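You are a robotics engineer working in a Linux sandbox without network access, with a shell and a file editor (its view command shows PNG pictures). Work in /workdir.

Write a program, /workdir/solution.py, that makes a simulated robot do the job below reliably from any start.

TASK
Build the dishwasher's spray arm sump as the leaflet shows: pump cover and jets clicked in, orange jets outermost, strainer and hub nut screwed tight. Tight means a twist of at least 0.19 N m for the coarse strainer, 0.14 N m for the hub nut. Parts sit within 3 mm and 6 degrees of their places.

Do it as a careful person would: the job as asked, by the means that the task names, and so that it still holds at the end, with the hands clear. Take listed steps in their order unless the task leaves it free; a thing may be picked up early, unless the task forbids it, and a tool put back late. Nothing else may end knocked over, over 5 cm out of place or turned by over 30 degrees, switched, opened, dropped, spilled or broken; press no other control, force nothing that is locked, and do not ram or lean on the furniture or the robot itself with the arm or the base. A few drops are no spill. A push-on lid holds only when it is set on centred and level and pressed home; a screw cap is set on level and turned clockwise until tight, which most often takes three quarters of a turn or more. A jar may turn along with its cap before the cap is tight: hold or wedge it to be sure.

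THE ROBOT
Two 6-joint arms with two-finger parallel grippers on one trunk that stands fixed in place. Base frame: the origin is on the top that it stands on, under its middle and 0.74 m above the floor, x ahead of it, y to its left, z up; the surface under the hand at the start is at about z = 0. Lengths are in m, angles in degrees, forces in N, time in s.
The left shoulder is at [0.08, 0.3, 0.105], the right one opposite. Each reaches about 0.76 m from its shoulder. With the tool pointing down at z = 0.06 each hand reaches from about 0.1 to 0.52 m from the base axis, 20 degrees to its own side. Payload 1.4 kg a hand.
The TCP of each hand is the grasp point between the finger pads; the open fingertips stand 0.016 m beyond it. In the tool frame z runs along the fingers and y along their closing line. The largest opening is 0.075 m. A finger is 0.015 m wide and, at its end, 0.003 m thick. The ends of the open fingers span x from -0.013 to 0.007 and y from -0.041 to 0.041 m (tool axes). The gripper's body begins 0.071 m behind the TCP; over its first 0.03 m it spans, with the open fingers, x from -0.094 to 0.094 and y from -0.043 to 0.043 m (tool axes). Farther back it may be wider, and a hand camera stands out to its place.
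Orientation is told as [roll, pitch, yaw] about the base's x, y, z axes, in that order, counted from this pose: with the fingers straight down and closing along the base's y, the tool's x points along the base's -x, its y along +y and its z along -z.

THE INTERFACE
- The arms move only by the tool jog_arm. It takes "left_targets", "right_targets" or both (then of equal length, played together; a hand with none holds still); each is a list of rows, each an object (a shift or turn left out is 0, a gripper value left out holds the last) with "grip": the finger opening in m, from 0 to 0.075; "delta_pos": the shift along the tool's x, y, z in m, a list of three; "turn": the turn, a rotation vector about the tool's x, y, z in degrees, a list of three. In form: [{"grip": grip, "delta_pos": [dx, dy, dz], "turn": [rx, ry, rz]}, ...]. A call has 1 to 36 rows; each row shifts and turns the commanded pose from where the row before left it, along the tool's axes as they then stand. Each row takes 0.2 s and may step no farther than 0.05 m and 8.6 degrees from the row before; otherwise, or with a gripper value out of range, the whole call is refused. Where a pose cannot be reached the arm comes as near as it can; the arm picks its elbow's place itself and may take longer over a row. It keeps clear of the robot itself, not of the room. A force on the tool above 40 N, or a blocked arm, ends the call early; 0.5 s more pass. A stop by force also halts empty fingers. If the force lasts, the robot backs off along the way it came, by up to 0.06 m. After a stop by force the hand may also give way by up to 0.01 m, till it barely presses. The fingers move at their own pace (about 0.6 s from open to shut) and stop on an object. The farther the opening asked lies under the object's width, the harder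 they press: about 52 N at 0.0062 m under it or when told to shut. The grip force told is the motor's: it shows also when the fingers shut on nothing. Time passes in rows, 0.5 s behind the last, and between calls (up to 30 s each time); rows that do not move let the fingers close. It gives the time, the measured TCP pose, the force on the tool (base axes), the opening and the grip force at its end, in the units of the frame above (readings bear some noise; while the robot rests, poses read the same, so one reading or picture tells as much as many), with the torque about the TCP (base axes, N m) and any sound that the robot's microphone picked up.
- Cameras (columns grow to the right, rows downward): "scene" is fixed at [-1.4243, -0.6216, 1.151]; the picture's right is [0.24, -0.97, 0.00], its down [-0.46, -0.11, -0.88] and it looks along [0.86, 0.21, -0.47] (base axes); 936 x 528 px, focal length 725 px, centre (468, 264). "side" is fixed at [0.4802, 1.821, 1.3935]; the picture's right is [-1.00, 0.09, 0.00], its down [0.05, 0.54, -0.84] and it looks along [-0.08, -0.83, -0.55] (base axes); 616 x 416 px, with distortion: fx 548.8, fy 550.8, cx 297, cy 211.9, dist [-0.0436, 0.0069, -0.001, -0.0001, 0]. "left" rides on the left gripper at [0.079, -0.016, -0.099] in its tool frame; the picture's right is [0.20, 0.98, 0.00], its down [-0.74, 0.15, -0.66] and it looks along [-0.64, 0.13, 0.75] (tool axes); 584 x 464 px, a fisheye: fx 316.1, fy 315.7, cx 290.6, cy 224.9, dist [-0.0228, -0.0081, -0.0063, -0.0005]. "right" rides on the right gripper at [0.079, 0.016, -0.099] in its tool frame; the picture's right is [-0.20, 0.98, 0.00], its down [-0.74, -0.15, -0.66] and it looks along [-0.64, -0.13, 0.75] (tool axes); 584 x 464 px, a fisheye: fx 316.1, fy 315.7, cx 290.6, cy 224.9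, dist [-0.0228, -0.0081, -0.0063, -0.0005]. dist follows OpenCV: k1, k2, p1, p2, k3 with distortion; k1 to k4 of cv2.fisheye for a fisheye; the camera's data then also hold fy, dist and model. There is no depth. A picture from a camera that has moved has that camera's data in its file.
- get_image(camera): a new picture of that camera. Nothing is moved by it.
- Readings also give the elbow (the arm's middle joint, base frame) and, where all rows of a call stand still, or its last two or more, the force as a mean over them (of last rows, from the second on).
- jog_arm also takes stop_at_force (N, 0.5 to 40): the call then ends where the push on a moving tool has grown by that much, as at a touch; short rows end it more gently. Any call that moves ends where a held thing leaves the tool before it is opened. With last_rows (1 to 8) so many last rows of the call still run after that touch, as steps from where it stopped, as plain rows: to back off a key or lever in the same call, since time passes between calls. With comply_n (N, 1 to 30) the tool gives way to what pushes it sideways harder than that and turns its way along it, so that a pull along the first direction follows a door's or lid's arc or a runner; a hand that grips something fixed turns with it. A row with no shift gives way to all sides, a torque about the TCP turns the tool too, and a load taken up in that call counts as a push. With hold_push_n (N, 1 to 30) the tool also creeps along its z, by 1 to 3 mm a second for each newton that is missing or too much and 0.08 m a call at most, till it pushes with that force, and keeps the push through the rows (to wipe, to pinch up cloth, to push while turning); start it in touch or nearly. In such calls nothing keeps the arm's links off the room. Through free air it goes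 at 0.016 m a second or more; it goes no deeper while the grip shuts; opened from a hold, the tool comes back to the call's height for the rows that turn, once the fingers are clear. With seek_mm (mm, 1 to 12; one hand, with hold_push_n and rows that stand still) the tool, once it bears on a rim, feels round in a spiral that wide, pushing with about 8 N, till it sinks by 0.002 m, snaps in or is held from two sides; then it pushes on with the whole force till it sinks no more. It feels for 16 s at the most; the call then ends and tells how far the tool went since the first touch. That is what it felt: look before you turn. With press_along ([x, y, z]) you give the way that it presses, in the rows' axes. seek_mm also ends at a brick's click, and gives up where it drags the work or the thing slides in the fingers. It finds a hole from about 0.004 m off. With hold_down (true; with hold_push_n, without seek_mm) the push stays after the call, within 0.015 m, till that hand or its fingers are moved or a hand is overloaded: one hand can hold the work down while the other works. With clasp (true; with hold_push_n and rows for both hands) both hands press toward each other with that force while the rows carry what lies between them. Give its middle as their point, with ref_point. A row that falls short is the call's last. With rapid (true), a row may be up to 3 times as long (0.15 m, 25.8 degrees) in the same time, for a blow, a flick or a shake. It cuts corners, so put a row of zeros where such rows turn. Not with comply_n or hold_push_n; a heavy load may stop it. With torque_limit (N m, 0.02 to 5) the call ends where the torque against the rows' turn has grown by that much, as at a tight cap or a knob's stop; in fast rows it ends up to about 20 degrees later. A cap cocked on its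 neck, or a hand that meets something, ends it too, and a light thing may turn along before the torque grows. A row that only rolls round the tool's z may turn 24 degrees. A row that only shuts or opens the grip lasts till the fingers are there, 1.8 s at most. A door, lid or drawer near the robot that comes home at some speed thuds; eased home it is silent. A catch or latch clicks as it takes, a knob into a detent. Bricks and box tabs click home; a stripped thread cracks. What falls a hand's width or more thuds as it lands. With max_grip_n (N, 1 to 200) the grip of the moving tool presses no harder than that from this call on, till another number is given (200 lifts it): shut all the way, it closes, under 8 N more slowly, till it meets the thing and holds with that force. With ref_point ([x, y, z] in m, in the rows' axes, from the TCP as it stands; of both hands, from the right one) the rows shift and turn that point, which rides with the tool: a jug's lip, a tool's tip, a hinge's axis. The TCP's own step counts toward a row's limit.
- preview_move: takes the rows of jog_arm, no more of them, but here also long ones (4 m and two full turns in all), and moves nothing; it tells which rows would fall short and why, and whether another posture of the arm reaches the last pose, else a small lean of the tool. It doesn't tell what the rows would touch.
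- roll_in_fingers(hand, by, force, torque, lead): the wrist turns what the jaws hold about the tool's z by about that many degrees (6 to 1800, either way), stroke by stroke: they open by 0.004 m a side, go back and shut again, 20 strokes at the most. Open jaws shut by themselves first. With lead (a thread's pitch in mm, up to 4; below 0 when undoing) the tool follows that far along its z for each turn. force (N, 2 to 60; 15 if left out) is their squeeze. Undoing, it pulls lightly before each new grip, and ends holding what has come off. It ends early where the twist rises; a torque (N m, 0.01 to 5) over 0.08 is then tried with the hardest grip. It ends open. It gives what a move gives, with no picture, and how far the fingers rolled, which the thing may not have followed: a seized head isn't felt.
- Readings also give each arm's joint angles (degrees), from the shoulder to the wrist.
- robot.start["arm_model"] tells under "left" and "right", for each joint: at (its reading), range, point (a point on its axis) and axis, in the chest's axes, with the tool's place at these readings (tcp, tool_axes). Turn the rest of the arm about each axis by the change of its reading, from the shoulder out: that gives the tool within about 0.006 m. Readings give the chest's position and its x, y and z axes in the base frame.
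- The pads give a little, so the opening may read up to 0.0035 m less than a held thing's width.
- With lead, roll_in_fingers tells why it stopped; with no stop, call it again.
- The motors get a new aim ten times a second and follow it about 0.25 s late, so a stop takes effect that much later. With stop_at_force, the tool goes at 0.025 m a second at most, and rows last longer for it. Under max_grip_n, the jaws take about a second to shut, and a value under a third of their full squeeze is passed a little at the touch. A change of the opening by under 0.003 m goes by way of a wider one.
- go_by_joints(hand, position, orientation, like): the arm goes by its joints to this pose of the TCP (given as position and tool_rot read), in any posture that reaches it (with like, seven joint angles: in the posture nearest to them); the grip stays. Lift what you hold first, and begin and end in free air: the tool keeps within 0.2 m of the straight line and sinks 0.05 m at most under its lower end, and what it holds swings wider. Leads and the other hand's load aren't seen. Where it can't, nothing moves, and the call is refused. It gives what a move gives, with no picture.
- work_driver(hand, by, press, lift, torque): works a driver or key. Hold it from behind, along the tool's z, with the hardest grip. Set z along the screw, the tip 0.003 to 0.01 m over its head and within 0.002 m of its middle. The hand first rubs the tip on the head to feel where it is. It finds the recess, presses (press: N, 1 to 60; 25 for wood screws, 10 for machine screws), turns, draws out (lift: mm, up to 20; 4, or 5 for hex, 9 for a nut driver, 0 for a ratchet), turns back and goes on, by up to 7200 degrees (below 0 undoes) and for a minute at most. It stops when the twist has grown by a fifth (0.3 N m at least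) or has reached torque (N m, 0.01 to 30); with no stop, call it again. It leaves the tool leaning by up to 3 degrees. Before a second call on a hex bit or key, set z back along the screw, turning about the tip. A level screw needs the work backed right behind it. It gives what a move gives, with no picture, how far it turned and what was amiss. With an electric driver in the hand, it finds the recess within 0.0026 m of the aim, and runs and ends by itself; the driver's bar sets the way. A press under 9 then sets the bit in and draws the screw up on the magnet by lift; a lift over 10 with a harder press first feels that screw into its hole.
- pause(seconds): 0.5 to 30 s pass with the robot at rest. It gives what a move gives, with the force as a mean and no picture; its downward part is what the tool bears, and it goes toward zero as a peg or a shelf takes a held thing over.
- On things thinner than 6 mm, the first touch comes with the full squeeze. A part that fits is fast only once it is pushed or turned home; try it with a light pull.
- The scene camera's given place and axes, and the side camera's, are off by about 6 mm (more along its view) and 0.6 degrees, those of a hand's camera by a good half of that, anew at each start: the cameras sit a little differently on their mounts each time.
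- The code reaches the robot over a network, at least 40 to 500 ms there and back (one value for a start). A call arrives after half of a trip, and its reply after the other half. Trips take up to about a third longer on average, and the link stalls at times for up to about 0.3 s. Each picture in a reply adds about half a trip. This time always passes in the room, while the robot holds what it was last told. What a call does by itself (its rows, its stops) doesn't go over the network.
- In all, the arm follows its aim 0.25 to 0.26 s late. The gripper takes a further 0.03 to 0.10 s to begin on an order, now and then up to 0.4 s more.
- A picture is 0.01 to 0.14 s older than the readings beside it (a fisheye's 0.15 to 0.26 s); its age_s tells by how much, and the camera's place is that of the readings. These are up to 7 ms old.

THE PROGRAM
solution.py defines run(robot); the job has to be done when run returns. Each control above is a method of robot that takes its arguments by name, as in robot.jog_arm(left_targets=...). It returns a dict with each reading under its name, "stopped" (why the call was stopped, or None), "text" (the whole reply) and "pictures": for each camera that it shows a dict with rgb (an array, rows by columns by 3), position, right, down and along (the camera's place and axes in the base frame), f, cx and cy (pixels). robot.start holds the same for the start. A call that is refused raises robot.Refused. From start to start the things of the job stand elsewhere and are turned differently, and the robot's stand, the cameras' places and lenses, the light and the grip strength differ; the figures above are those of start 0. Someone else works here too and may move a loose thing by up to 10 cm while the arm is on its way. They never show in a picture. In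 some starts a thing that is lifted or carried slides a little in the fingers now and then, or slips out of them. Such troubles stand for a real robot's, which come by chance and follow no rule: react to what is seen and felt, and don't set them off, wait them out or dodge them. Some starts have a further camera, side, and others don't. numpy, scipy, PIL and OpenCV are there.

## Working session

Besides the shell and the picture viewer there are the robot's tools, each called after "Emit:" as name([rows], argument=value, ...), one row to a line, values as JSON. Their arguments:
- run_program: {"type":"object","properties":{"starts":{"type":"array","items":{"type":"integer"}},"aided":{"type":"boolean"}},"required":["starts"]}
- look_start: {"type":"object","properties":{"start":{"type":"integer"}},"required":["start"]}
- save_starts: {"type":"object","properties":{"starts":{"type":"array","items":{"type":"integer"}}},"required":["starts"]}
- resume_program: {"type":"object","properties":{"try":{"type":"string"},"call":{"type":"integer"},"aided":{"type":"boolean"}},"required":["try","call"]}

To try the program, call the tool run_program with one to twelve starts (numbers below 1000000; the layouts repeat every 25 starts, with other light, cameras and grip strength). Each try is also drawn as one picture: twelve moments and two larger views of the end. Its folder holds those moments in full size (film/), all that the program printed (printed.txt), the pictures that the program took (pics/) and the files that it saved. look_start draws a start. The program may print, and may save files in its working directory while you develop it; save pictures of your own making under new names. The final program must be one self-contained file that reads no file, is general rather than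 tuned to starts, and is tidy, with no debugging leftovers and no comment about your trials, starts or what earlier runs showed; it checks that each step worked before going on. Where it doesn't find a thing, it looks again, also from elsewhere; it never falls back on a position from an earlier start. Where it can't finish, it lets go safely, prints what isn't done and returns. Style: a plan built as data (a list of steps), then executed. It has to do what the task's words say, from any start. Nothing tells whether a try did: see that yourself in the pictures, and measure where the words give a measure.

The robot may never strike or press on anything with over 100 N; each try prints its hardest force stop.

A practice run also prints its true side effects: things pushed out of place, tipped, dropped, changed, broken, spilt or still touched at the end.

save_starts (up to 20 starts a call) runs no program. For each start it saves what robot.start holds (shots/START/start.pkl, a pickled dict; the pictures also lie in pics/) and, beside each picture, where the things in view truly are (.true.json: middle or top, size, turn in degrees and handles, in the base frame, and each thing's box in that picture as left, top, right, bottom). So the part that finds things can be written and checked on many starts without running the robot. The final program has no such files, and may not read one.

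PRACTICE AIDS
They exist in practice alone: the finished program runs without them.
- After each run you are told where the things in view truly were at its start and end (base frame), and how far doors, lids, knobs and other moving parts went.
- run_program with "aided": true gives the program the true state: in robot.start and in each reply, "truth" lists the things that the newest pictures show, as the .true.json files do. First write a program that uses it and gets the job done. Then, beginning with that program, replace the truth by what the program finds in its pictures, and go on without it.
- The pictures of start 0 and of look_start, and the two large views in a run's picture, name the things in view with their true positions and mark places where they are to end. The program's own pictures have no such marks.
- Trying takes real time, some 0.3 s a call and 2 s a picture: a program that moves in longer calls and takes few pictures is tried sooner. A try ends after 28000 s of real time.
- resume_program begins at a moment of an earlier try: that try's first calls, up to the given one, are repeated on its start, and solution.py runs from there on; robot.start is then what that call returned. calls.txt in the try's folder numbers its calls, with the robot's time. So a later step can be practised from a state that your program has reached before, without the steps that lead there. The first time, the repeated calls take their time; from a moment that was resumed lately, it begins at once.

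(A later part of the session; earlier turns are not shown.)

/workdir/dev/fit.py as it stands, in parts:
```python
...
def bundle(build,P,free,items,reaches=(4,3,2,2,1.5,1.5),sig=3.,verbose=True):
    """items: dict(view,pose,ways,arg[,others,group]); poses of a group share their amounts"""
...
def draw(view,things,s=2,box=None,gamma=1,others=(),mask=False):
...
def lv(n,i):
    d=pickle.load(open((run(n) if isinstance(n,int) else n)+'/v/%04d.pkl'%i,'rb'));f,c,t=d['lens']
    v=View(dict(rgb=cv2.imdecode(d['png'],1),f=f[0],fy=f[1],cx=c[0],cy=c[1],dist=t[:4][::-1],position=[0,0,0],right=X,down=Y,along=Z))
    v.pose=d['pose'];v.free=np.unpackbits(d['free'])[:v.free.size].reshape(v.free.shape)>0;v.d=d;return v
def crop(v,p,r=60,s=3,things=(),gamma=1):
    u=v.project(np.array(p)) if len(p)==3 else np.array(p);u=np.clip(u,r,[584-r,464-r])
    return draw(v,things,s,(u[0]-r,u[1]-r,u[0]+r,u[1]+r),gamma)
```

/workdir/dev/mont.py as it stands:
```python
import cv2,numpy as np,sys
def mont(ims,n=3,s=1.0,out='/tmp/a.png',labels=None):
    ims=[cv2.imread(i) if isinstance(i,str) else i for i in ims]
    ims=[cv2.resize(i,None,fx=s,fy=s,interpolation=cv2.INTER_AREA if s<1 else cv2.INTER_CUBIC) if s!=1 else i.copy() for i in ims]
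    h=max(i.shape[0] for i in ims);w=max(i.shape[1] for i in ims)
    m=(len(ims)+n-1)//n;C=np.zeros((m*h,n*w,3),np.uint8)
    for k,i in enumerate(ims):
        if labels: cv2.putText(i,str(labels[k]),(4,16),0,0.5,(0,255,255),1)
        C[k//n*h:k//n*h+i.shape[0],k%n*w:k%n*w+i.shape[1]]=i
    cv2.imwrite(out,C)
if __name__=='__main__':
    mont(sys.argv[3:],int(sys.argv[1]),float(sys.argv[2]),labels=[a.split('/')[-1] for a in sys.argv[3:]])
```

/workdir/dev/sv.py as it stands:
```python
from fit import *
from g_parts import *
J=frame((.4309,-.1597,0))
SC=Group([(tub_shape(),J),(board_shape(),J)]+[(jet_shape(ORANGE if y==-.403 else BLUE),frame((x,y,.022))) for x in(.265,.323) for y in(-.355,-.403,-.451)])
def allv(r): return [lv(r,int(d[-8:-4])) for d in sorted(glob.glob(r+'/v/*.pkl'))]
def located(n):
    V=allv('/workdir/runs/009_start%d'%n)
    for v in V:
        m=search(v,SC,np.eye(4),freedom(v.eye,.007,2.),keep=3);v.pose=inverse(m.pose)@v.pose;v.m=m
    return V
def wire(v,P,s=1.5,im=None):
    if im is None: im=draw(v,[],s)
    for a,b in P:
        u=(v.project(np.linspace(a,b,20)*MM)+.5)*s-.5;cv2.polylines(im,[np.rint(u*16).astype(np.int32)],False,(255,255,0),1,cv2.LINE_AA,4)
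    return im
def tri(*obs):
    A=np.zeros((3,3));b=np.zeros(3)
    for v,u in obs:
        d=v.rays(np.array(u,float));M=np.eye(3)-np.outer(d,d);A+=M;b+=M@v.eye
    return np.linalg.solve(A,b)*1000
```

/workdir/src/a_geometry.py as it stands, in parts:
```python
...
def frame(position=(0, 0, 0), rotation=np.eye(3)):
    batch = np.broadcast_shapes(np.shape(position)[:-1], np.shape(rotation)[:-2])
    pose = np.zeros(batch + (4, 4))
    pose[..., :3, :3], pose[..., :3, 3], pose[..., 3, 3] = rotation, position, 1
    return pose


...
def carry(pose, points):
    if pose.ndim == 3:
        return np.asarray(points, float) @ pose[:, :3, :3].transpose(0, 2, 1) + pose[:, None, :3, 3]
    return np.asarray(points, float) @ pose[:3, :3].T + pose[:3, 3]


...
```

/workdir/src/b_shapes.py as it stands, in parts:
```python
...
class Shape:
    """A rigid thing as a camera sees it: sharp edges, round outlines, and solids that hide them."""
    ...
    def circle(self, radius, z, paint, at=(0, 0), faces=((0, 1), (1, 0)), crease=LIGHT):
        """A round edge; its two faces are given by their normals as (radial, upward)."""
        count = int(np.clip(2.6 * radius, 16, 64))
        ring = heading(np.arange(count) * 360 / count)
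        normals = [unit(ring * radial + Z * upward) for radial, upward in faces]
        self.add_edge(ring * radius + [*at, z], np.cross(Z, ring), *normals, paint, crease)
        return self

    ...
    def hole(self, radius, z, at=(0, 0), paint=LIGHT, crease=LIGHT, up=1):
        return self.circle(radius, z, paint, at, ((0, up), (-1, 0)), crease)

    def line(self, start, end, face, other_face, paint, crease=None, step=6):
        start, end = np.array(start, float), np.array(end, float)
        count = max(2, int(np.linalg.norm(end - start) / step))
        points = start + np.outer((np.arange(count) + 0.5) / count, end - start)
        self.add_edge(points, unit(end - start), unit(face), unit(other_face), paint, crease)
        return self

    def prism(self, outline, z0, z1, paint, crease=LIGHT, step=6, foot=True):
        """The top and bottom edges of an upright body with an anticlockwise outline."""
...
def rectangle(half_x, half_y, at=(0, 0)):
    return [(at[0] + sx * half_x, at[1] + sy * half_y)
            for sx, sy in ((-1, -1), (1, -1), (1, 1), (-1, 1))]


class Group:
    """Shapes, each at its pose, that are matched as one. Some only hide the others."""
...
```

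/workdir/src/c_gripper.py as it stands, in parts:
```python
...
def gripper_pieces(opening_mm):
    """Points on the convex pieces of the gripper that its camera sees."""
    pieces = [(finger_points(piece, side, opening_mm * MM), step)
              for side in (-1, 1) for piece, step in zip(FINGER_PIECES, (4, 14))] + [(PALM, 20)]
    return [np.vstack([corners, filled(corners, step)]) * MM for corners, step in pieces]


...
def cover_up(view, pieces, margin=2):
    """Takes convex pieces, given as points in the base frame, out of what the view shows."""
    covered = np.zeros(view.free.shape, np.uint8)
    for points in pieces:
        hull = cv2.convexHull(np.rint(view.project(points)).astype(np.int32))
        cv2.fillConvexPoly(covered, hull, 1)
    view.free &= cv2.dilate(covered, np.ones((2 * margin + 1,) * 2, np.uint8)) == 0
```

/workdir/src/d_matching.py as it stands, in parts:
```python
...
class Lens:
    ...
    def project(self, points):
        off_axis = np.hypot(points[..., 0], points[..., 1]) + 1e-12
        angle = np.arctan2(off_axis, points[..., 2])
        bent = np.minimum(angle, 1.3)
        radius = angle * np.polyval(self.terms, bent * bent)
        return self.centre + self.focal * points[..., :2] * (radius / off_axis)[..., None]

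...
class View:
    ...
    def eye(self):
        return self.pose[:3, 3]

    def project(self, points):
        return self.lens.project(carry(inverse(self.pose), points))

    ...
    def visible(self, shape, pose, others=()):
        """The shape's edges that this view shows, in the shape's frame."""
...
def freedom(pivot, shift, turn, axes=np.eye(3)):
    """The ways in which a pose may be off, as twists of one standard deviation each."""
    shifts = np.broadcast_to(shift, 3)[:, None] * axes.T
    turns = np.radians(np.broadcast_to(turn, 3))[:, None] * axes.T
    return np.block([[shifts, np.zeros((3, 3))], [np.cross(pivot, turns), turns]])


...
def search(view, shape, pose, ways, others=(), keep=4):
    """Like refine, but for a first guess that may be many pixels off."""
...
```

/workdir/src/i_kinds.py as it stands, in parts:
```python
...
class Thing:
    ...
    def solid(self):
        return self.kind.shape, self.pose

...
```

```bash
cd /workdir && cut -c1-215 runs/010_start25/dev.txt | head -150
```

```text
mount True
    c1 l t4 [206.1 402.5 167.1] w74.9 g0 F [3.7 -0.1 3.0] Tz 0.04 lag [0.4 -0.5 0.7 -0.9 0.6 -0.4]  
    c2 r t10 [332.0 -456.3 243.0] w74.8 g0 F [1.3 -5.0 3.1] Tz 0.05 lag [0.5 -1.1 1.3 -1.2 1.1 -1.3]  
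  look 3 0.65 925 moved [1.1 4.3 -4.5] [0.1 1.7 1.6] resid [0.0 0.0 0.0] 
    c4 r t14 [372.9 -262.6 245.0] w74.8 g0 F [-1.3 0.0 -3.0] Tz 0.09 lag [0.1 -0.5 -1.3 -0.3 -1.0 -0.1]  
  look 5 0.77 1208 moved [1.0 -1.2 1.4] [-0.5 -0.5 0.1] resid [-0.0 0.0 0.0] 
===== insert check valve
  option 19.30 220 200 57.82 57.82
grasp check valve width 19.30 tool z [-12.3 -12.3 -98.5] joints [-25.0 19.9 85.6 77.9 -9.4 69.7]
    c6 r t22 [329.0 -494.0 84.0] w32.8 g0 F [0.0 1.2 1.9] Tz -0.05 lag [-0.3 0.5 1.5 -1.1 -0.8 0.6]  
  look 7 0.65 598 moved [1.2 1.3 -1.0] [1.0 -0.3 1.0] resid [-0.0 0.0 -0.0] 
  sight check valve 0.81 26 by [-0.0 -0.0 -0.4] [0.1 -0.3 0.0] at [323.0 -500.0 34.6] TRUE [323.0 -500.0 35.0] tilt 0 yaw -90.0 err [0.0 0.0 0.0]
    c8 r t25 [325.7 -496.2 65.6] w32.8 g0 F [4.4 -1.2 1.1] Tz 0.04 lag [-0.4 -1.1 0.9 -0.7 -1.0 -0.7]  
  look 9 0.65 498 moved [-0.2 0.4 -0.3] [-0.1 0.2 -0.0] resid [0.1 0.0 0.1] 
  sight check valve 0.81 26 by [-0.0 0.1 -0.0] [-0.0 -0.0 -0.0] at [322.9 -500.0 34.6] TRUE [323.0 -500.0 35.0] tilt 0 yaw -90.0 err [-0.0 -0.0 -0.4]
  off [-0.8 1.3 -10.0]
    c10 r t27 [325.6 -497.9 55.0] w32.8 g0 F [0.6 0.2 2.1] Tz -0.08 lag [-0.7 1.2 0.7 -0.5 -0.4 0.7]  
  look 11 0.65 451 moved [0.1 0.3 0.5] [-0.1 -0.0 -0.1] resid [0.0 0.0 0.1] 
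  sight check valve 0.79 26 by [-0.0 0.0 -0.0] [-0.0 -0.0 -0.0] at [322.9 -500.0 34.6] TRUE [323.0 -500.0 35.0] tilt 0 yaw -90.0 err [-0.1 0.0 -0.4]
  off [-1.3 -0.5 -0.5]
    c12 r t30 [325.2 -498.0 55.0] w18.8 g19 F [0.3 0.8 2.7] Tz -0.05 lag [-0.7 1.2 0.9 -0.8 -0.7 0.9] {'max_grip_n': 20} 
    c13 r t32 [324.7 -498.2 67.5] w18.8 g20 F [-0.1 0.8 -3.3] Tz -0.02 lag [-0.6 -1.5 -0.9 0.5 -0.7 0.6]  
  hold 0.97 16 0.98 17 centre [0.6 -0.0 13.2] turn [-0.1 -0.3 -0.0]
  look 14 0.64 152 moved [-0.3 0.6 -0.7] [-0.0 0.1 -0.0] resid [-0.0 0.2 0.5] TRUE [322.0 -500.0 47.0] tilt 0 yaw -90.0 err [-0.2 0.6 -0.4]
seat 57.78 joints [10.1 20.5 82.6 77.8 10.6 -85.1]
    c15 r t40 [391.0 -168.6 93.4] w18.8 g19 F [0.4 0.0 2.4] Tz 0.01 lag [0.4 1.1 1.2 -1.6 0.8 -1.1]  
  hold 0.94 16 0.94 20 centre [0.7 -0.1 12.9] turn [0.1 0.2 0.0]
  look 16 0.73 332 moved [2.8 0.1 1.0] [-0.4 -0.3 0.4] resid [0.0 -0.0 0.0] TRUE [393.0 -166.0 74.0] tilt 0 yaw 150.0 err [-0.2 0.2 0.3]
  seat off [1.6 -3.1 29.5] [-0.3 -0.0 0.5]
    c17 r t43 [392.6 -166.7 79.9] w18.8 g20 F [0.1 -1.3 2.6] Tz 0.05 lag [0.7 1.0 0.9 -0.6 0.6 -0.9]  
  hold 0.92 15 0.91 20 centre [0.7 -0.0 12.9] turn [0.0 0.2 0.0]
  look 18 0.71 294 moved [0.7 -0.8 -0.1] [-0.1 -0.1 -0.0] resid [0.0 -0.0 -0.0] TRUE [392.0 -165.0 60.0] tilt 0 yaw 149.0 err [0.2 0.9 -0.4]
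  seat off [1.0 -1.4 14.8] [-0.0 0.0 -0.5]
    c19 r t45 [390.2 -165.9 87.3] w18.8 g20 F [0.2 -0.8 -2.7] Tz -0.05 lag [0.4 -1.3 -1.0 0.5 0.8 0.8]  
    c20 r t47 [393.9 -165.2 83.2] w18.8 g20 F [4.3 0.4 1.9] Tz -0.02 lag [0.4 -1.2 1.5 -0.8 0.8 0.8]  
  hold 0.91 15 0.94 15 centre [0.7 -0.0 12.9] turn [0.0 0.2 0.0]
  look 21 0.71 301 moved [0.2 0.2 -0.2] [0.0 -0.0 -0.0] resid [-0.0 0.0 -0.0] TRUE [393.0 -163.0 63.0] tilt 0 yaw 150.0 err [0.0 0.7 -0.4]
  seat off [1.9 0.5 17.8] [0.1 -0.4 0.1]
    c22 r t50 [391.3 -165.4 87.8] w18.8 g19 F [-0.8 -0.3 -2.9] Tz 0.05 lag [0.4 -1.3 -1.0 0.6 0.8 -0.7]  
    c23 r t51 [391.2 -166.3 80.2] w18.8 g20 F [5.5 1.2 1.4] Tz -0.04 lag [-0.2 -1.3 0.9 -0.6 0.8 0.6]  
  hold 0.82 13 0.77 15 centre [0.7 -0.1 12.9] turn [0.0 0.1 0.0]
  look 24 0.70 288 moved [0.1 1.1 -0.1] [0.0 -0.1 0.1] resid [0.0 0.0 -0.0] TRUE [390.0 -163.0 60.0] tilt 0 yaw 150.0 err [0.1 0.6 -0.1]
  seat off [-1.2 0.4 15.1] [-0.1 0.0 0.2]
    c25 r t72 [392.1 -165.7 62.3] w18.8 g20 F [-0.1 -1.9 7.4] Tz -0.03 lag [0.8 -0.9 -4.2 5.9 -1.8 -0.9] {'hold_push_n': 6, 'press_along': [-0.17556842147106455, 0.00024976612078189074, 0.9844671995546848], 'seek_mm
  hold 0.99 6 0 0 centre [0.7 -0.1 13.0] turn [-0.0 -0.1 0.0]
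  look 26 0.69 244 moved [-0.1 0.7 2.5] [0.3 -0.2 0.1] resid [0.0 -0.0 0.0] TRUE [391.0 -162.0 45.0] tilt 2 yaw 150.0 err [-0.2 0.5 -0.5]
  seat off [0.0 2.1 -0.3] [2.9 -1.8 0.7]
    c27 r t74 [393.8 -167.4 54.1] w32.8 g0 F [0.1 0.4 3.8] Tz -0.11 lag [0.1 -0.9 -1.2 2.0 1.0 0.0] {'max_grip_n': 200} 
    c28 r t76 [393.5 -175.4 63.0] w32.8 g0 F [-1.4 0.4 -2.9] Tz -0.08 lag [-0.3 -2.5 -3.7 3.9 1.3 0.8]  
  look 29 0.75 436 moved [0.4 -0.6 -1.7] [-0.3 0.1 -0.0] resid [0.0 -0.0 -0.0] 
  sight check valve 0.84 27 by [-0.5 0.5 -1.3] [-0.1 -0.1 0.0] at [390.7 -162.3 43.5] TRUE [391.0 -162.0 45.0] tilt 0 yaw 150.0 err [0.2 -0.8 -0.2]
  SEATED [-0.4 0.5 -1.3]
===== insert impeller
  option 14.00 74 74 57.82 57.82
grasp impeller width 14.00 tool z [9.7 -14.4 -98.5] joints [-35.6 50.1 39.3 81.2 -3.5 -20.1]
    c30 r t82 [442.0 -573.3 57.8] w28.0 g0 F [4.2 -3.7 1.6] Tz -0.01 lag [-0.2 -0.8 -0.5 1.1 1.3 0.7]  
  look 31 0.36 75 moved [0.0 0.0 0.0] [0.0 0.0 0.0] resid [-5.8 -1.0 -6.9] 
  sight impeller 0.78 63 by [2.1 -1.6 0.8] [-0.5 0.1 -0.0] at [451.1 -574.6 12.8] TRUE [449.0 -573.0 12.0] tilt 0 yaw -71.0 err [0.0 0.0 0.0]
    c32 r t85 [448.2 -570.8 45.5] w28.0 g0 F [-0.3 0.2 3.3] Tz 0.05 lag [0.1 1.6 0.1 -0.0 0.8 -0.5]  
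  look 33 0.41 67 moved [-4.8 -2.4 -6.7] [0.6 0.9 -0.6] resid [-0.0 -0.0 0.0] 
  sight impeller 0.05 3 by [0.1 0.1 -0.0] [-0.0 0.0 -0.0] at [451.2 -574.5 12.8] TRUE [449.0 -573.0 12.0] tilt 0 yaw -71.0 err [2.1 -1.6 0.8]
  off [2.7 -6.0 -5.9]
    c34 r t88 [449.8 -572.0 33.0] w28.0 g0 F [-1.2 0.4 1.9] Tz -0.05 lag [0.5 1.0 1.2 -1.0 0.2 0.3]  
  look 35 0.48 59 moved [-0.6 -0.8 -1.0] [0.1 0.1 -0.1] resid [-0.1 -0.1 -0.2] 
  sight impeller 0.05 4 by [0.2 0.4 -0.1] [0.0 -0.0 0.0] at [451.3 -574.2 12.7] TRUE [449.0 -573.0 12.0] tilt 0 yaw -71.0 err [2.1 -1.6 0.8]
  off [1.0 -0.9 1.5]
    c36 r t91 [449.6 -572.5 30.8] w13.3 g16 F [0.1 -0.7 3.6] Tz -0.07 lag [0.3 1.0 1.2 -0.8 0.8 0.6] {'max_grip_n': 20} 
    c37 r t93 [450.6 -572.9 44.6] w13.4 g20 F [-9.1 6.4 -3.2] Tz -0.01 lag [0.3 1.4 -1.8 1.5 0.7 0.6]  
  SLID
  hold 0.69 47 0.69 47 centre [2.0 -0.3 20.4] turn [0.0 0.0 0.0]
  look 38 0.73 21 moved [0.0 0.0 0.0] [0.0 0.0 0.0] resid [0.2 0.7 0.1] TRUE [454.0 -570.0 27.0] tilt 0 yaw -76.0 err [-3.6 -4.2 -10.1]
seat 57.69 joints [9.2 24.8 72.7 80.9 -10.6 -84.2]
    c39 r t99 [435.8 -222.7 92.0] w13.4 g20 F [5.2 0.8 1.9] Tz 0.08 lag [0.1 -1.8 1.5 -1.2 -0.4 -0.6]  
  hold 0.77 53 0.78 53 centre [2.5 -0.2 19.6] turn [0.1 0.4 -0.0]
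  look 40 0.74 290 moved [1.9 0.2 3.6] [-0.1 -0.7 0.1] resid [0.0 0.0 0.0] TRUE [436.0 -225.0 66.0] tilt 0 yaw -95.0 err [0.6 0.5 0.9]
  seat off [0.4 3.4 28.9] [-0.4 0.0 0.8]
    c41 r t102 [436.2 -225.2 79.6] w13.4 g20 F [5.3 0.6 1.2] Tz 0.07 lag [-0.1 -1.3 0.9 -0.4 0.5 -0.7]  
  hold 0.70 48 0.73 50 centre [2.4 -0.2 19.7] turn [-0.0 0.5 0.0]
  look 42 0.73 278 moved [-1.0 -0.6 -2.0] [-0.2 0.2 0.0] resid [-0.0 0.0 0.0] TRUE [435.0 -228.0 51.0] tilt 0 yaw -96.0 err [0.4 0.2 -0.6]
  seat off [-0.9 0.1 12.4] [-0.0 0.2 0.1]
    c43 r t122 [435.6 -223.9 62.1] w13.4 g21 F [1.4 0.2 7.8] Tz 0.08 lag [-0.3 0.8 -5.6 6.5 0.0 0.2] {'hold_push_n': 6, 'press_along': [0.19459362525909227, -0.004415987273131207, 0.9808740082522973], 'seek_mm': 3} 
  hold 0.44 20 0.53 24 centre [0.9 -0.2 20.0] turn [0.1 0.3 -0.0]
  look 44 0.70 238 moved [1.0 -1.9 1.2] [0.1 -0.2 -0.3] resid [0.0 0.0 -0.0] TRUE [437.0 -228.0 38.0] tilt 0 yaw -98.0 err [0.8 -0.7 -1.9]
  seat off [2.2 -0.5 -1.8] [1.0 -2.8 -1.1]
    c45 r t124 [434.0 -226.3 60.4] w28.1 g0 F [1.1 -0.8 3.4] Tz 0.07 lag [-0.0 0.0 -0.8 0.2 0.0 0.3] {'max_grip_n': 200} 
    c46 r t126 [425.7 -221.1 73.3] w28.1 g0 F [-0.8 -1.3 -4.0] Tz 0.04 lag [-0.1 -2.2 -3.2 1.7 0.0 0.1]  
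  look 47 0.74 565 moved [-0.5 1.1 -1.3] [-0.0 0.3 0.3] resid [0.0 -0.0 -0.0] 
  sight impeller 0.65 34 by [-0.7 0.3 -0.4] [-0.1 -0.2 -0.0] at [435.5 -227.7 37.6] TRUE [435.0 -228.0 38.0] tilt 0 yaw -98.0 err [1.2 0.0 0.0]
  SEATED [-0.7 0.3 -0.4]
===== click pump cover
  option 55.20 161 156 57.54 54.00
grasp pump cover width 55.20 tool z [0.0 0.0 -100.0] joints [-15.1 13.2 94.7 72.1 -0.0 -104.9]
    c48 r t132 [389.8 -343.4 69.3] w68.8 g0 F [-0.1 0.3 3.3] Tz 0.05 lag [-0.5 0.1 1.3 -1.1 1.3 -0.4]  
  look 49 0.70 523 moved [0.8 1.0 -0.7] [-0.1 0.1 0.2] resid [0.0 -0.0 -0.0] 
  sight pump cover 0.79 93 by [-0.3 -0.3 -0.6] [0.5 0.0 -0.0] at [390.7 -345.3 31.4] TRUE [391.0 -345.0 32.0] tilt 0 yaw -90.0 err [0.0 0.0 0.0]
    c50 r t135 [391.7 -345.1 55.5] w68.8 g0 F [0.2 0.2 2.5] Tz -0.09 lag [-0.4 1.1 1.2 -0.7 0.6 0.1]  
  look 51 0.68 367 moved [-0.7 0.8 -0.2] [0.1 0.2 0.1] resid [0.0 0.0 0.0] 
  sight pump cover 0.79 93 by [-0.1 -0.1 -0.1] [0.0 0.0 0.0] at [390.6 -345.4 31.3] TRUE [391.0 -345.0 32.0] tilt 0 yaw -90.0 err [-0.3 -0.3 -0.6]
  off [0.8 -0.3 -12.1]
    c52 r t137 [390.2 -344.3 44.8] w68.8 g0 F [0.1 0.2 2.3] Tz 0.06 lag [-0.5 1.0 1.3 -1.3 0.7 -0.2]  
  look 53 0.64 292 moved [0.3 -0.1 -0.1] [-0.0 -0.0 -0.0] resid [0.0 -0.0 -0.0] 
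  sight pump cover 0.79 91 by [-0.0 -0.1 -0.0] [-0.1 0.1 0.0] at [390.6 -345.5 31.3] TRUE [391.0 -345.0 32.0] tilt 0 yaw -90.0 err [-0.4 -0.4 -0.7]
  off [0.5 -1.2 -1.2]
    c54 r t140 [390.1 -344.3 43.5] w53.6 g36 F [0.2 0.1 2.3] Tz 0.02 lag [-0.4 1.1 0.8 -0.7 0.7 -0.3] {'max_grip_n': 40} 
    c55 r t142 [389.3 -344.0 56.1] w53.6 g35 F [-0.6 0.4 -4.1] Tz -0.01 lag [-0.4 -1.1 -1.4 1.0 0.6 -0.2]  
  hold 0.77 78 0.78 78 centre [-0.4 -0.1 10.0] turn [0.0 0.1 -0.0]
  look 56 0.55 46 moved [0.0 0.0 0.0] [0.0 0.0 0.0] resid [0.2 -0.7 -0.9] TRUE [388.0 -343.0 45.0] tilt 0 yaw -89.0 err [-0.6 -1.0 -0.5]
seat 51.99 joints [4.3 24.6 76.7 78.6 0.1 -94.3]
    c57 r t146 [435.0 -230.8 86.1] w53.6 g36 F [-0.2 -0.7 1.6] Tz -0.05 lag [0.3 1.7 0.3 -0.5 -0.4 0.6]  
  hold 0.74 75 0.75 75 centre [-0.1 -0.2 9.6] turn [-0.6 0.1 -0.0]
  look 58 0.79 220 moved [0.1 -0.6 1.5] [-0.2 -0.2 -0.1] resid [-0.0 0.0 0.0] TRUE [435.0 -231.0 77.0] tilt 1 yaw -59.0 err [-0.6 -0.9 -1.2]
  seat off [-1.5 -4.0 33.0] [-0.5 -1.2 -0.3]
    c59 r t150 [436.4 -227.2 73.2] w53.6 g35 F [-2.8 -0.9 1.1] Tz -0.01 lag [0.3 0.8 1.1 -0.7 0.5 0.4]  
  hold 0.71 72 0.73 73 centre [-0.2 -0.2 9.7] turn [-0.5 0.3 -0.0]
  look 60 0.69 151 moved [0.5 -0.9 0.5] [-0.2 -0.2 -0.0] resid [-0.0 -0.0 0.1] TRUE [436.0 -227.0 62.0] tilt 0 yaw -59.0 err [-0.2 -1.2 -0.4]
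  seat off [-0.5 -0.2 18.8] [-0.1 0.2 0.0]
    c61 r t155 [437.2 -227.4 53.4] w53.6 g36 F [0.9 -1.4 6.1] Tz -0.01 lag [0.4 0.9 -3.4 4.6 0.6 0.4] {'hold_push_n': 18, 'press_along': [0.0038783301406909447, 0.013031172687975356, 0.9999075692751285], 'seek_mm': 
  hold 0.76 66 0.76 65 centre [-0.4 -0.3 9.6] turn [-0.1 0.1 -0.0]
  look 62 0.74 110 moved [-0.1 -0.4 -0.4] [-0.2 -0.0 0.0] resid [0.0 -0.0 0.1] TRUE [437.0 -227.0 43.0] tilt 0 yaw -59.0 err [-1.1 -1.5 -1.9]
  seat off [-0.2 -0.6 -1.7] [-0.3 -0.2 0.1]
    c63 r t157 [437.0 -227.8 52.9] w69.4 g0 F [-0.1 -0.2 0.4] Tz -0.03 lag [0.0 0.0 -0.0 -0.0 -0.0 -0.0] {'max_grip_n': 200} 
    c64 r t159 [436.4 -227.8 76.8] w69.4 g0 F [0.8 -0.5 -3.2] Tz -0.01 lag [-0.0 -1.9 -1.1 0.8 0.0 0.1]  
  look 65 0.74 308 moved [0.2 -0.1 -0.4] [0.1 0.0 -0.0] resid [0.0 0.0 -0.0] 
  sight pump cover 0.73 105 by [-0.3 -0.5 -1.7] [-0.2 -0.0 -0.0] at [435.9 -228.5 41.1] TRUE [437.0 -227.0 43.0] tilt 0 yaw -59.0 err [-0.8 -1.0 -0.2]
  SEATED [-0.3 -0.6 -1.7]
===== insert steel screen
  option 42.00 3 3 55.83 55.83
  option 8.40 1 0 52.15 -inf
grasp steel screen width 42.00 tool z [0.0 57.4 -81.9] joints [51.0 51.1 37.5 62.9 21.2 33.6]
    c66 r t168 [375.9 136.3 68.0] w56.3 g0 F [6.9 6.1 0.9] Tz -0.06 lag [-0.1 -1.5 1.0 -2.4 1.2 0.3]  
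    c67 r t170 [379.4 140.6 69.7] w56.3 g0 F [6.8 7.6 1.6] Tz -0.09 lag [-0.1 -1.5 1.0 -1.0 1.2 0.3]  
  look 68 0.63 25 moved [0.0 0.0 0.0] [0.0 0.0 0.0] resid [-4.0 3.9 8.3] 
  sight steel screen 0.81 166 by [-3.9 2.3 -4.3] [-0.6 0.2 -0.0] at [369.1 197.3 34.7] TRUE [373.0 195.0 39.0] tilt 0 yaw 0.0 err [0.0 0.0 0.0]
    c69 r t173 [381.7 153.5 67.2] w56.3 g0 F [-6.2 -8.6 -2.5] Tz 0.05 lag [0.6 2.1 -0.7 -1.0 -0.9 -0.8]  
  look 70 0.65 25 moved [0.0 0.0 0.0] [0.0 0.0 0.0] resid [-3.4 4.3 9.9] 
  sight steel screen 0.82 168 by [-0.8 0.6 -2.0] [-0.1 0.1 0.2] at [368.3 197.9 32.8] TRUE [373.0 195.0 39.0] tilt 0 yaw 0.0 err [-3.9 2.3 -4.3]
  off [-7.8 -3.1 -23.0]
    c71 r t176 [380.3 162.0 46.4] w56.3 g0 F [-5.8 -8.8 -1.7] Tz 0.03 lag [0.5 1.1 -0.6 -0.7 -0.9 -0.2]  
  look 72 0.67 22 moved [0.0 0.0 0.0] [0.0 0.0 0.0] resid [0.8 1.6 8.2] 
  sight steel screen 0.74 136 by [-0.1 -0.1 -0.1] [-0.1 0.1 -0.0] at [368.2 197.8 32.6] TRUE [373.0 195.0 39.0] tilt 0 yaw 0.0 err [-4.7 2.9 -6.2]
  off [-3.0 -1.8 -1.1]
    c73 r t179 [378.4 159.7 42.0] w56.3 g0 F [5.8 5.1 1.1] Tz -0.02 lag [0.5 -1.3 0.8 0.8 -0.8 0.5]  
  look 74 0.63 20 moved [0.0 0.0 0.0] [0.0 0.0 0.0] resid [0.7 1.8 6.5] 
  sight steel screen 0.75 133 by [-0.4 0.3 1.3] [0.1 -0.1 0.0] at [367.8 198.0 33.9] TRUE [372.0 195.0 39.0] tilt 0 yaw 0.0 err [-3.8 2.8 -6.4]
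  off [2.7 -0.1 2.1]
    c75 r t182 [378.0 159.0 40.9] w49.4 g52 F [6.8 6.9 2.2] Tz -0.04 lag [0.4 -1.1 0.6 1.1 -0.6 0.5] {'max_grip_n': 200} 
TROUBLE the jaws have not shut on the steel screen
```

```bash
cd /workdir && grep -E "c(25|43|61) r" runs/010_start25/dev.txt | cut -c200-700; cat > dev/vw.py <<'E'
"""vw.py run n n n ... : draws the believed things on logged views"""
from fit import *
from i_kinds import *
import i_kinds
from mont import mont
KINDS={k.name:k for k in vars(i_kinds).values() if isinstance(k,Kind)}
def R(s): return glob.glob('/workdir/runs/%s*'%s)[0]
def things(v): return [Thing(KINDS[n],p,pl) if n in KINDS else None for n,p,pl in v.d['things']]
def show(v,s=1.3,plain=False,box=None,gamma=.8):
    T=things(v);h=v.d['held']
    sol=[t.solid for i,t in enumerate(T) if t and i!=h]
    im=draw(v,[] if plain else [(Group(sol),np.eye(4))],s,gamma=gamma)
    if h is not None and not plain:
        f=v.free.copy();v.free[:]=True;cover_up(v,[carry(v.d['tool'],p) for p in gripper_pieces(round(v.d['opening']/MM))])
        e=v.visible(*T[h].solid,[(Group(sol),np.eye(4))]);v.free=f
        if len(e.point):
            for p in v.project(carry(T[h].pose,e.point)): cv2.circle(im,tuple(int(round(((q+.5)*s-.5)*16)) for q in p),16,(255,0,255),-1,cv2.LINE_AA,4)
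    if box: im=im[int(box[1]*s):int(box[3]*s),int(box[0]*s):int(box[2]*s)]
    return np.ascontiguousarray(im)
if __name__=='__main__':
    r=R(sys.argv[1]);a=sys.argv[2:];plain='p' in a;zoom='z' in a;ns=[int(x) for x in a if x.isdigit()]
    mont([show(lv(r,n),2.4 if zoom else 1.15,plain,(170,70,420,290) if zoom else None) for n in ns],3 if zoom and len(ns)>4 else 2,labels=ns)
E
dev/py vw.py 010_start25 31 33 68 74
```

```text
46848], 'seek_mm': 3} the right tool went since the first touch: [0.0, 0.0004, 0.0]
, 'seek_mm': 3} the right tool went since the first touch: [0.0001, 0.0, -0.0013]
85], 'seek_mm': 3} the right tool went since the first touch: [0.0, -0.0002, -0.001] | heard: snap | stopped in row 10 (right hand): it sank and bears again, or is held from two sides; the commanded pose is now the measured one
```

View /tmp/a.png

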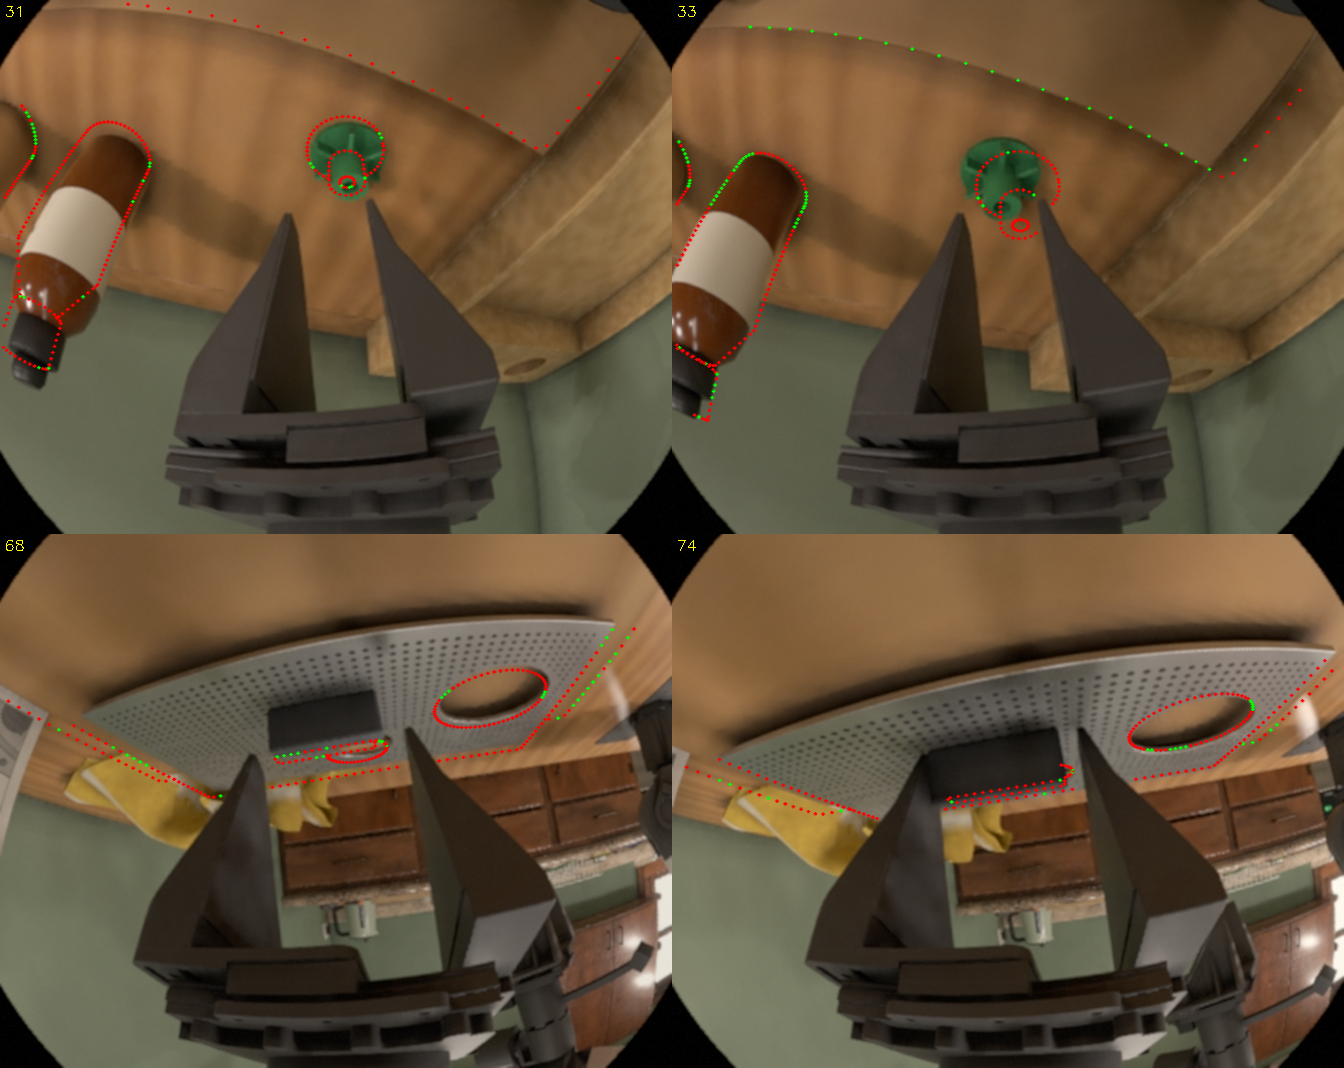

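```bash
cd /workdir && sed -n 205,236p runs/007*/dev.txt | cut -c1-170; sed -n 52,66p runs/007*/dev.txt | cut -c1-170; tail -12 runs/010_start27/dev.txt | cut -c1-200; grep -E "seek" runs/010_start27/dev.txt | cut -c1-100,210-500
```

```text
dz 24.00 [1.9 0.0 28.3]
    c175 r t216 [437.3 -227.7 71.9] w54.3 g21 F [7.7 0.9 1.5] Tz 0.04 lag [0.3 -1.0 1.0 -0.7 -0.4 0.4]  
dz 20.00 [1.1 0.3 19.9]
    c176 r t217 [437.1 -227.1 71.6] w54.3 g21 F [4.5 0.3 1.1] Tz 0.07 lag [-0.1 -0.8 1.5 -1.2 -0.4 0.4]  
dz 16.00 [1.0 0.9 19.6]
    c177 r t219 [437.4 -227.3 71.1] w54.3 g21 F [3.5 -0.3 5.9] Tz -0.02 lag [-0.3 1.1 2.2 -2.0 -0.3 -0.7]  
dz 12.00 [1.3 0.7 19.1]
    c178 r t221 [437.8 -227.3 69.8] w54.4 g25 F [2.1 -0.2 7.9] Tz -0.02 lag [-0.1 1.3 2.5 -2.4 0.2 -0.5]  
dz 8.00 [1.7 0.8 17.8]
    c179 r t224 [437.6 -226.8 68.7] w54.4 g24 F [4.5 0.0 11.8] Tz -0.01 lag [0.3 1.6 2.8 -2.8 1.1 -0.3]  
dz 4.00 [1.6 1.4 16.7]
    c180 r t226 [437.3 -227.5 68.4] w54.3 g25 F [3.5 -0.6 12.6] Tz 0.06 lag [0.2 2.1 2.9 -3.1 1.1 0.6]  
dz 0.00 [1.3 0.7 16.4]
    c181 r t230 [435.8 -226.8 59.3] w54.4 g24 F [1.1 -0.5 6.0] Tz 0.05 lag [0.3 2.2 1.5 -1.9 1.3 0.6]  heard: snap
dz -4.00 [-0.2 1.4 7.3]
    c182 r t232 [435.9 -226.5 59.1] w54.4 g24 F [2.4 -1.4 9.8] Tz -0.10 lag [0.3 2.4 2.1 -2.7 1.3 -0.7]  
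dz -8.00 [-0.1 1.7 7.1]
    c183 r t235 [435.8 -226.4 58.3] w54.3 g24 F [3.0 -1.4 12.4] Tz -0.09 lag [0.4 2.8 2.4 -3.2 1.3 -0.8]  
dz -12.00 [-0.2 1.8 6.3]
    c184 r t238 [435.9 -226.0 57.9] w54.3 g24 F [3.3 -0.3 13.5] Tz -0.12 lag [0.4 3.1 2.7 -3.6 1.4 -0.6]  
dz -16.00 [-0.0 2.3 5.9]
    c185 r t242 [436.1 -225.8 57.0] w54.1 g24 F [0.5 -2.0 12.8] Tz -0.07 lag [0.3 3.5 2.8 -3.9 1.5 -0.8]  
dz -20.00 [0.3 2.5 5.0]
    c186 r t246 [436.3 -225.8 56.6] w54.1 g24 F [-1.1 -2.0 14.8] Tz -0.09 lag [0.3 3.8 3.3 -4.5 1.5 -0.8]  
dz -24.00 [0.5 2.5 4.6]
look 187 cover down 0.44 176.32 moved [0.2 0.1 2.3] [0.0 -0.2 -0.1] resid [-0.0 -0.0 0.0]
TRUTH [('pump cover', [0.436, -0.228, 0.042], 1, -64.0)]
    c189 r t247 [436.8 -225.4 59.2] w54.3 g24 F [-7.5 -1.3 4.4] Tz -0.10 lag [0.3 3.4 0.1 -0.1 1.5 -0.7]  
    c190 r t248 [435.0 -225.6 48.2] w62.2 g0 F [-3.7 -1.5 1.7] Tz -0.03 lag [0.1 1.7 0.1 -0.1 0.9 -0.8] {'max_grip_n': 200} 
look 191 cover open 0.40 127.63 moved [-0.1 -0.4 -1.6] [-0.1 0.2 -0.0] resid [0.0 -0.0 0.0]
    c192 r t251 [432.8 -226.0 77.4] w62.2 g0 F [-0.1 -1.2 -2.6] Tz -0.01 lag [0.0 -0.5 -1.1 0.6 0.9 -0.8]  
look 193 cover left 0.48 202.72 moved [0.5 -0.3 -1.2] [-0.1 0.1 0.0] resid [0.0 -0.0 -0.0]
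    c46 r t56 [389.4 -163.4 76.5] w19.1 g12 F [0.4 -1.1 1.3] Tz -0.01 lag [0.2 1.1 0.4 -0.7 0.5 -0.9]  
dz 18.00 [-1.9 -0.7 16.5]
    c47 r t57 [389.9 -162.5 74.2] w19.1 g13 F [1.5 1.3 2.9] Tz -0.09 lag [-0.3 1.3 0.6 -0.8 -0.7 -0.9]  
dz 14.00 [-1.2 0.2 14.2]
    c48 r t58 [390.1 -162.8 72.2] w19.1 g13 F [-0.5 1.1 1.8] Tz 0.00 lag [-0.5 1.4 0.9 -1.1 -0.9 -0.9]  
dz 10.00 [-1.1 -0.0 12.2]
    c49 r t60 [390.1 -163.5 68.7] w19.1 g13 F [0.1 0.8 2.4] Tz -0.05 lag [-0.5 1.5 0.8 -1.1 -0.8 -0.9]  
dz 6.00 [-1.1 -0.7 8.7]
    c50 r t62 [390.5 -163.9 66.1] w19.1 g13 F [-0.3 1.7 1.4] Tz -0.03 lag [-0.4 1.8 0.9 -1.2 -0.9 -0.8]  
dz 2.00 [-0.6 -1.1 6.1]
    c51 r t64 [389.8 -164.2 64.2] w19.1 g14 F [1.3 1.7 6.2] Tz 0.04 lag [-0.3 1.8 1.2 -1.8 -0.8 0.7]  
dz -2.00 [-1.4 -1.5 4.2]
    c52 r t66 [389.8 -164.1 63.9] w19.1 g14 F [2.3 2.6 8.7] Tz 0.06 lag [-0.4 2.1 1.8 -2.5 -0.9 0.3]  
dz -6.00 [-1.4 -1.4 3.9]
look 53 valve down 0.60 295.43 moved [0.2 -0.3 1.0] [-0.0 -0.0 0.0] resid [0.0 0.0 0.1]
    c49 r t117 [433.1 -225.5 52.0] w28.3 g0 F [1.3 0.4 5.1] Tz -0.05 lag [-0.0 -0.1 -1.4 1.2 -0.1 -0.1] {'max_grip_n': 200} 
    c50 r t119 [425.8 -224.9 61.9] w28.4 g0 F [-2.5 -1.4 -2.0] Tz 0.07 lag [0.4 -2.1 -3.7 2.5 0.0 -0.6]  
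  look 51 0.73 526 moved [0.4 0.6 -1.3] [0.1 0.1 0.1] resid [0.0 -0.0 -0.0] 
  sight impeller 0.67 34 by [-0.9 0.4 -0.2] [-0.1 -0.1 -0.0] at [435.3 -227.6 37.8] TRUE [434.0 -227.0 38.0] tilt 0 yaw 173.0 err [2.2 -1.0 0.0]
  SEATED [-0.9 0.4 -0.2]
===== click pump cover
  option 55.20 135 134 58.00 54.00
grasp pump cover width 55.20 tool z [0.0 0.0 -100.0] joints [-36.7 34.4 64.3 81.3 -0.0 -64.3]
    c52 r t124 [389.8 -505.7 61.3] w69.0 g0 F [0.4 0.0 2.8] Tz -0.09 lag [-0.1 0.2 -0.9 -1.4 3.8 1.0]  
  look 53 0.16 68 moved [0.0 0.0 0.0] [0.0 0.0 0.0] resid [0.4 2.0 -5.2] 
  sight pump cover 0.13 17 by [15.1 -5.4 0.3] [-0.0 -0.0 0.0] at [419.1 -512.4 32.3] TRUE [390.0 -568.0 32.0] tilt 0 yaw -104.0 err [14.0 61.0 0.0]
TROUBLE the pump cover is not where it was
    c27 r t68 [391.9 -165.2 62.3] w18.6 g18 F [-0.1 -1.4 7.8] Tz 0.01 lag [1.7 1.0 -4.1 4.9 -2.7 -1._mm': 3} the right tool went since the first touch: [-0.0001, 0.0004, 0.0]
    c47 r t116 [435.6 -225.3 57.9] w13.2 g18 F [-0.0 -0.1 7.9] Tz -0.09 lag [-0.0 2.2 -4.6 5.8 -0.4 eek_mm': 3} the right tool went since the first touch: [0.0001, 0.0002, -0.0006]
```

```bash
cd /workdir && cat > /tmp/s4.py <<'E'
from vw import *
from sv import allv,SC
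def build(P,a=None):
    s=Shape().prism(rectangle(P['hx'],P['hy']),0,P['t'],GREY,None)
    s.hole(P['r1'],P['t'],(P['x1'],P['y1']),GREY,GREY).hole(P['r2'],P['t'],(P['x2'],P['y2']),GREY,GREY)
    o=rectangle(P['a'],P['b'],(P['x3'],P['y3']))
    s.prism(o,P['t'],P['h'],DARK,EITHER,step=3)
    for c,n in zip(o,((-1,-1),(1,-1),(1,1),(-1,1))): s.line((*c,P['t']),(*c,P['h']),(n[0],0,0),(0,n[1],0),DARK,None,3)
    return s.solid((P['x3']-P['a'],P['y3']-P['b'],P['t']),(P['x3']+P['a'],P['y3']+P['b'],P['h'])).solid((-P['hx'],-P['hy'],0),(P['hx'],P['hy'],P['t']))
P=dict(hx=119,hy=74,t=2.,r1=30.4,x1=-73.6,y1=-10.2,r2=18,x2=0,y2=31.4,a=25,b=4.2,x3=10,y3=-31.3,h=24.5)
S=frame((.373,.195,.027));items=[]
V=[lv(R('010_start25'),n) for n in(68,70,72,74)]
for n in(26,29,33,38,42): V+=allv('/workdir/runs/009_start%d'%n)[5:]
sh=build(P)
for v in V:
    w=freedom(v.eye,.007,2.);m=search(v,sh,S,w);print(round(m.support,2),int(m.count),end='; ')
    if m.support>.5: items.append(dict(view=v,pose=m.pose,ways=freedom(v.eye,.003,1.)))
P=bundle(build,P,[k for k in P if k not in('hx',)],items,sig=1.5)
mont([crop(it['view'],carry(it['now'],[.01,-.03,.01]),90,3,[(build(P),it['now'])],.7) for it in items[:1]+items[3:8]],3)
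E
dev/py /tmp/s4.py
```

```text
0.64 175; 0.65 176; 0.6 141; 0.58 136; 0.83 183; 0.88 238; 0.9 215; 0.84 207; 0.87 229; 0.89 197; 0.85 196; 0.87 238; 0.91 218; 0.8 187; 0.88 240; 0.88 187; 0.84 233; 0.88 245; 0.9 198; hy=73.96(0.08) t=1.28(0.15) r1=30.59(0.06) x1=-73.91(0.11) y1=-10.45(0.12) r2=18.04(0.07) x2=-0.10(0.13) y2=31.57(0.12) a=26.86(0.13) b=5.40(0.07) x3=11.04(0.18) y3=-30.25(0.11) h=22.20(0.14)
support [0.81, 0.82, 0.76, 0.7, 0.88, 0.93, 0.9, 0.88, 0.93, 0.89, 0.89, 0.96, 0.92, 0.84, 0.95, 0.9, 0.88, 0.95, 0.9]
```

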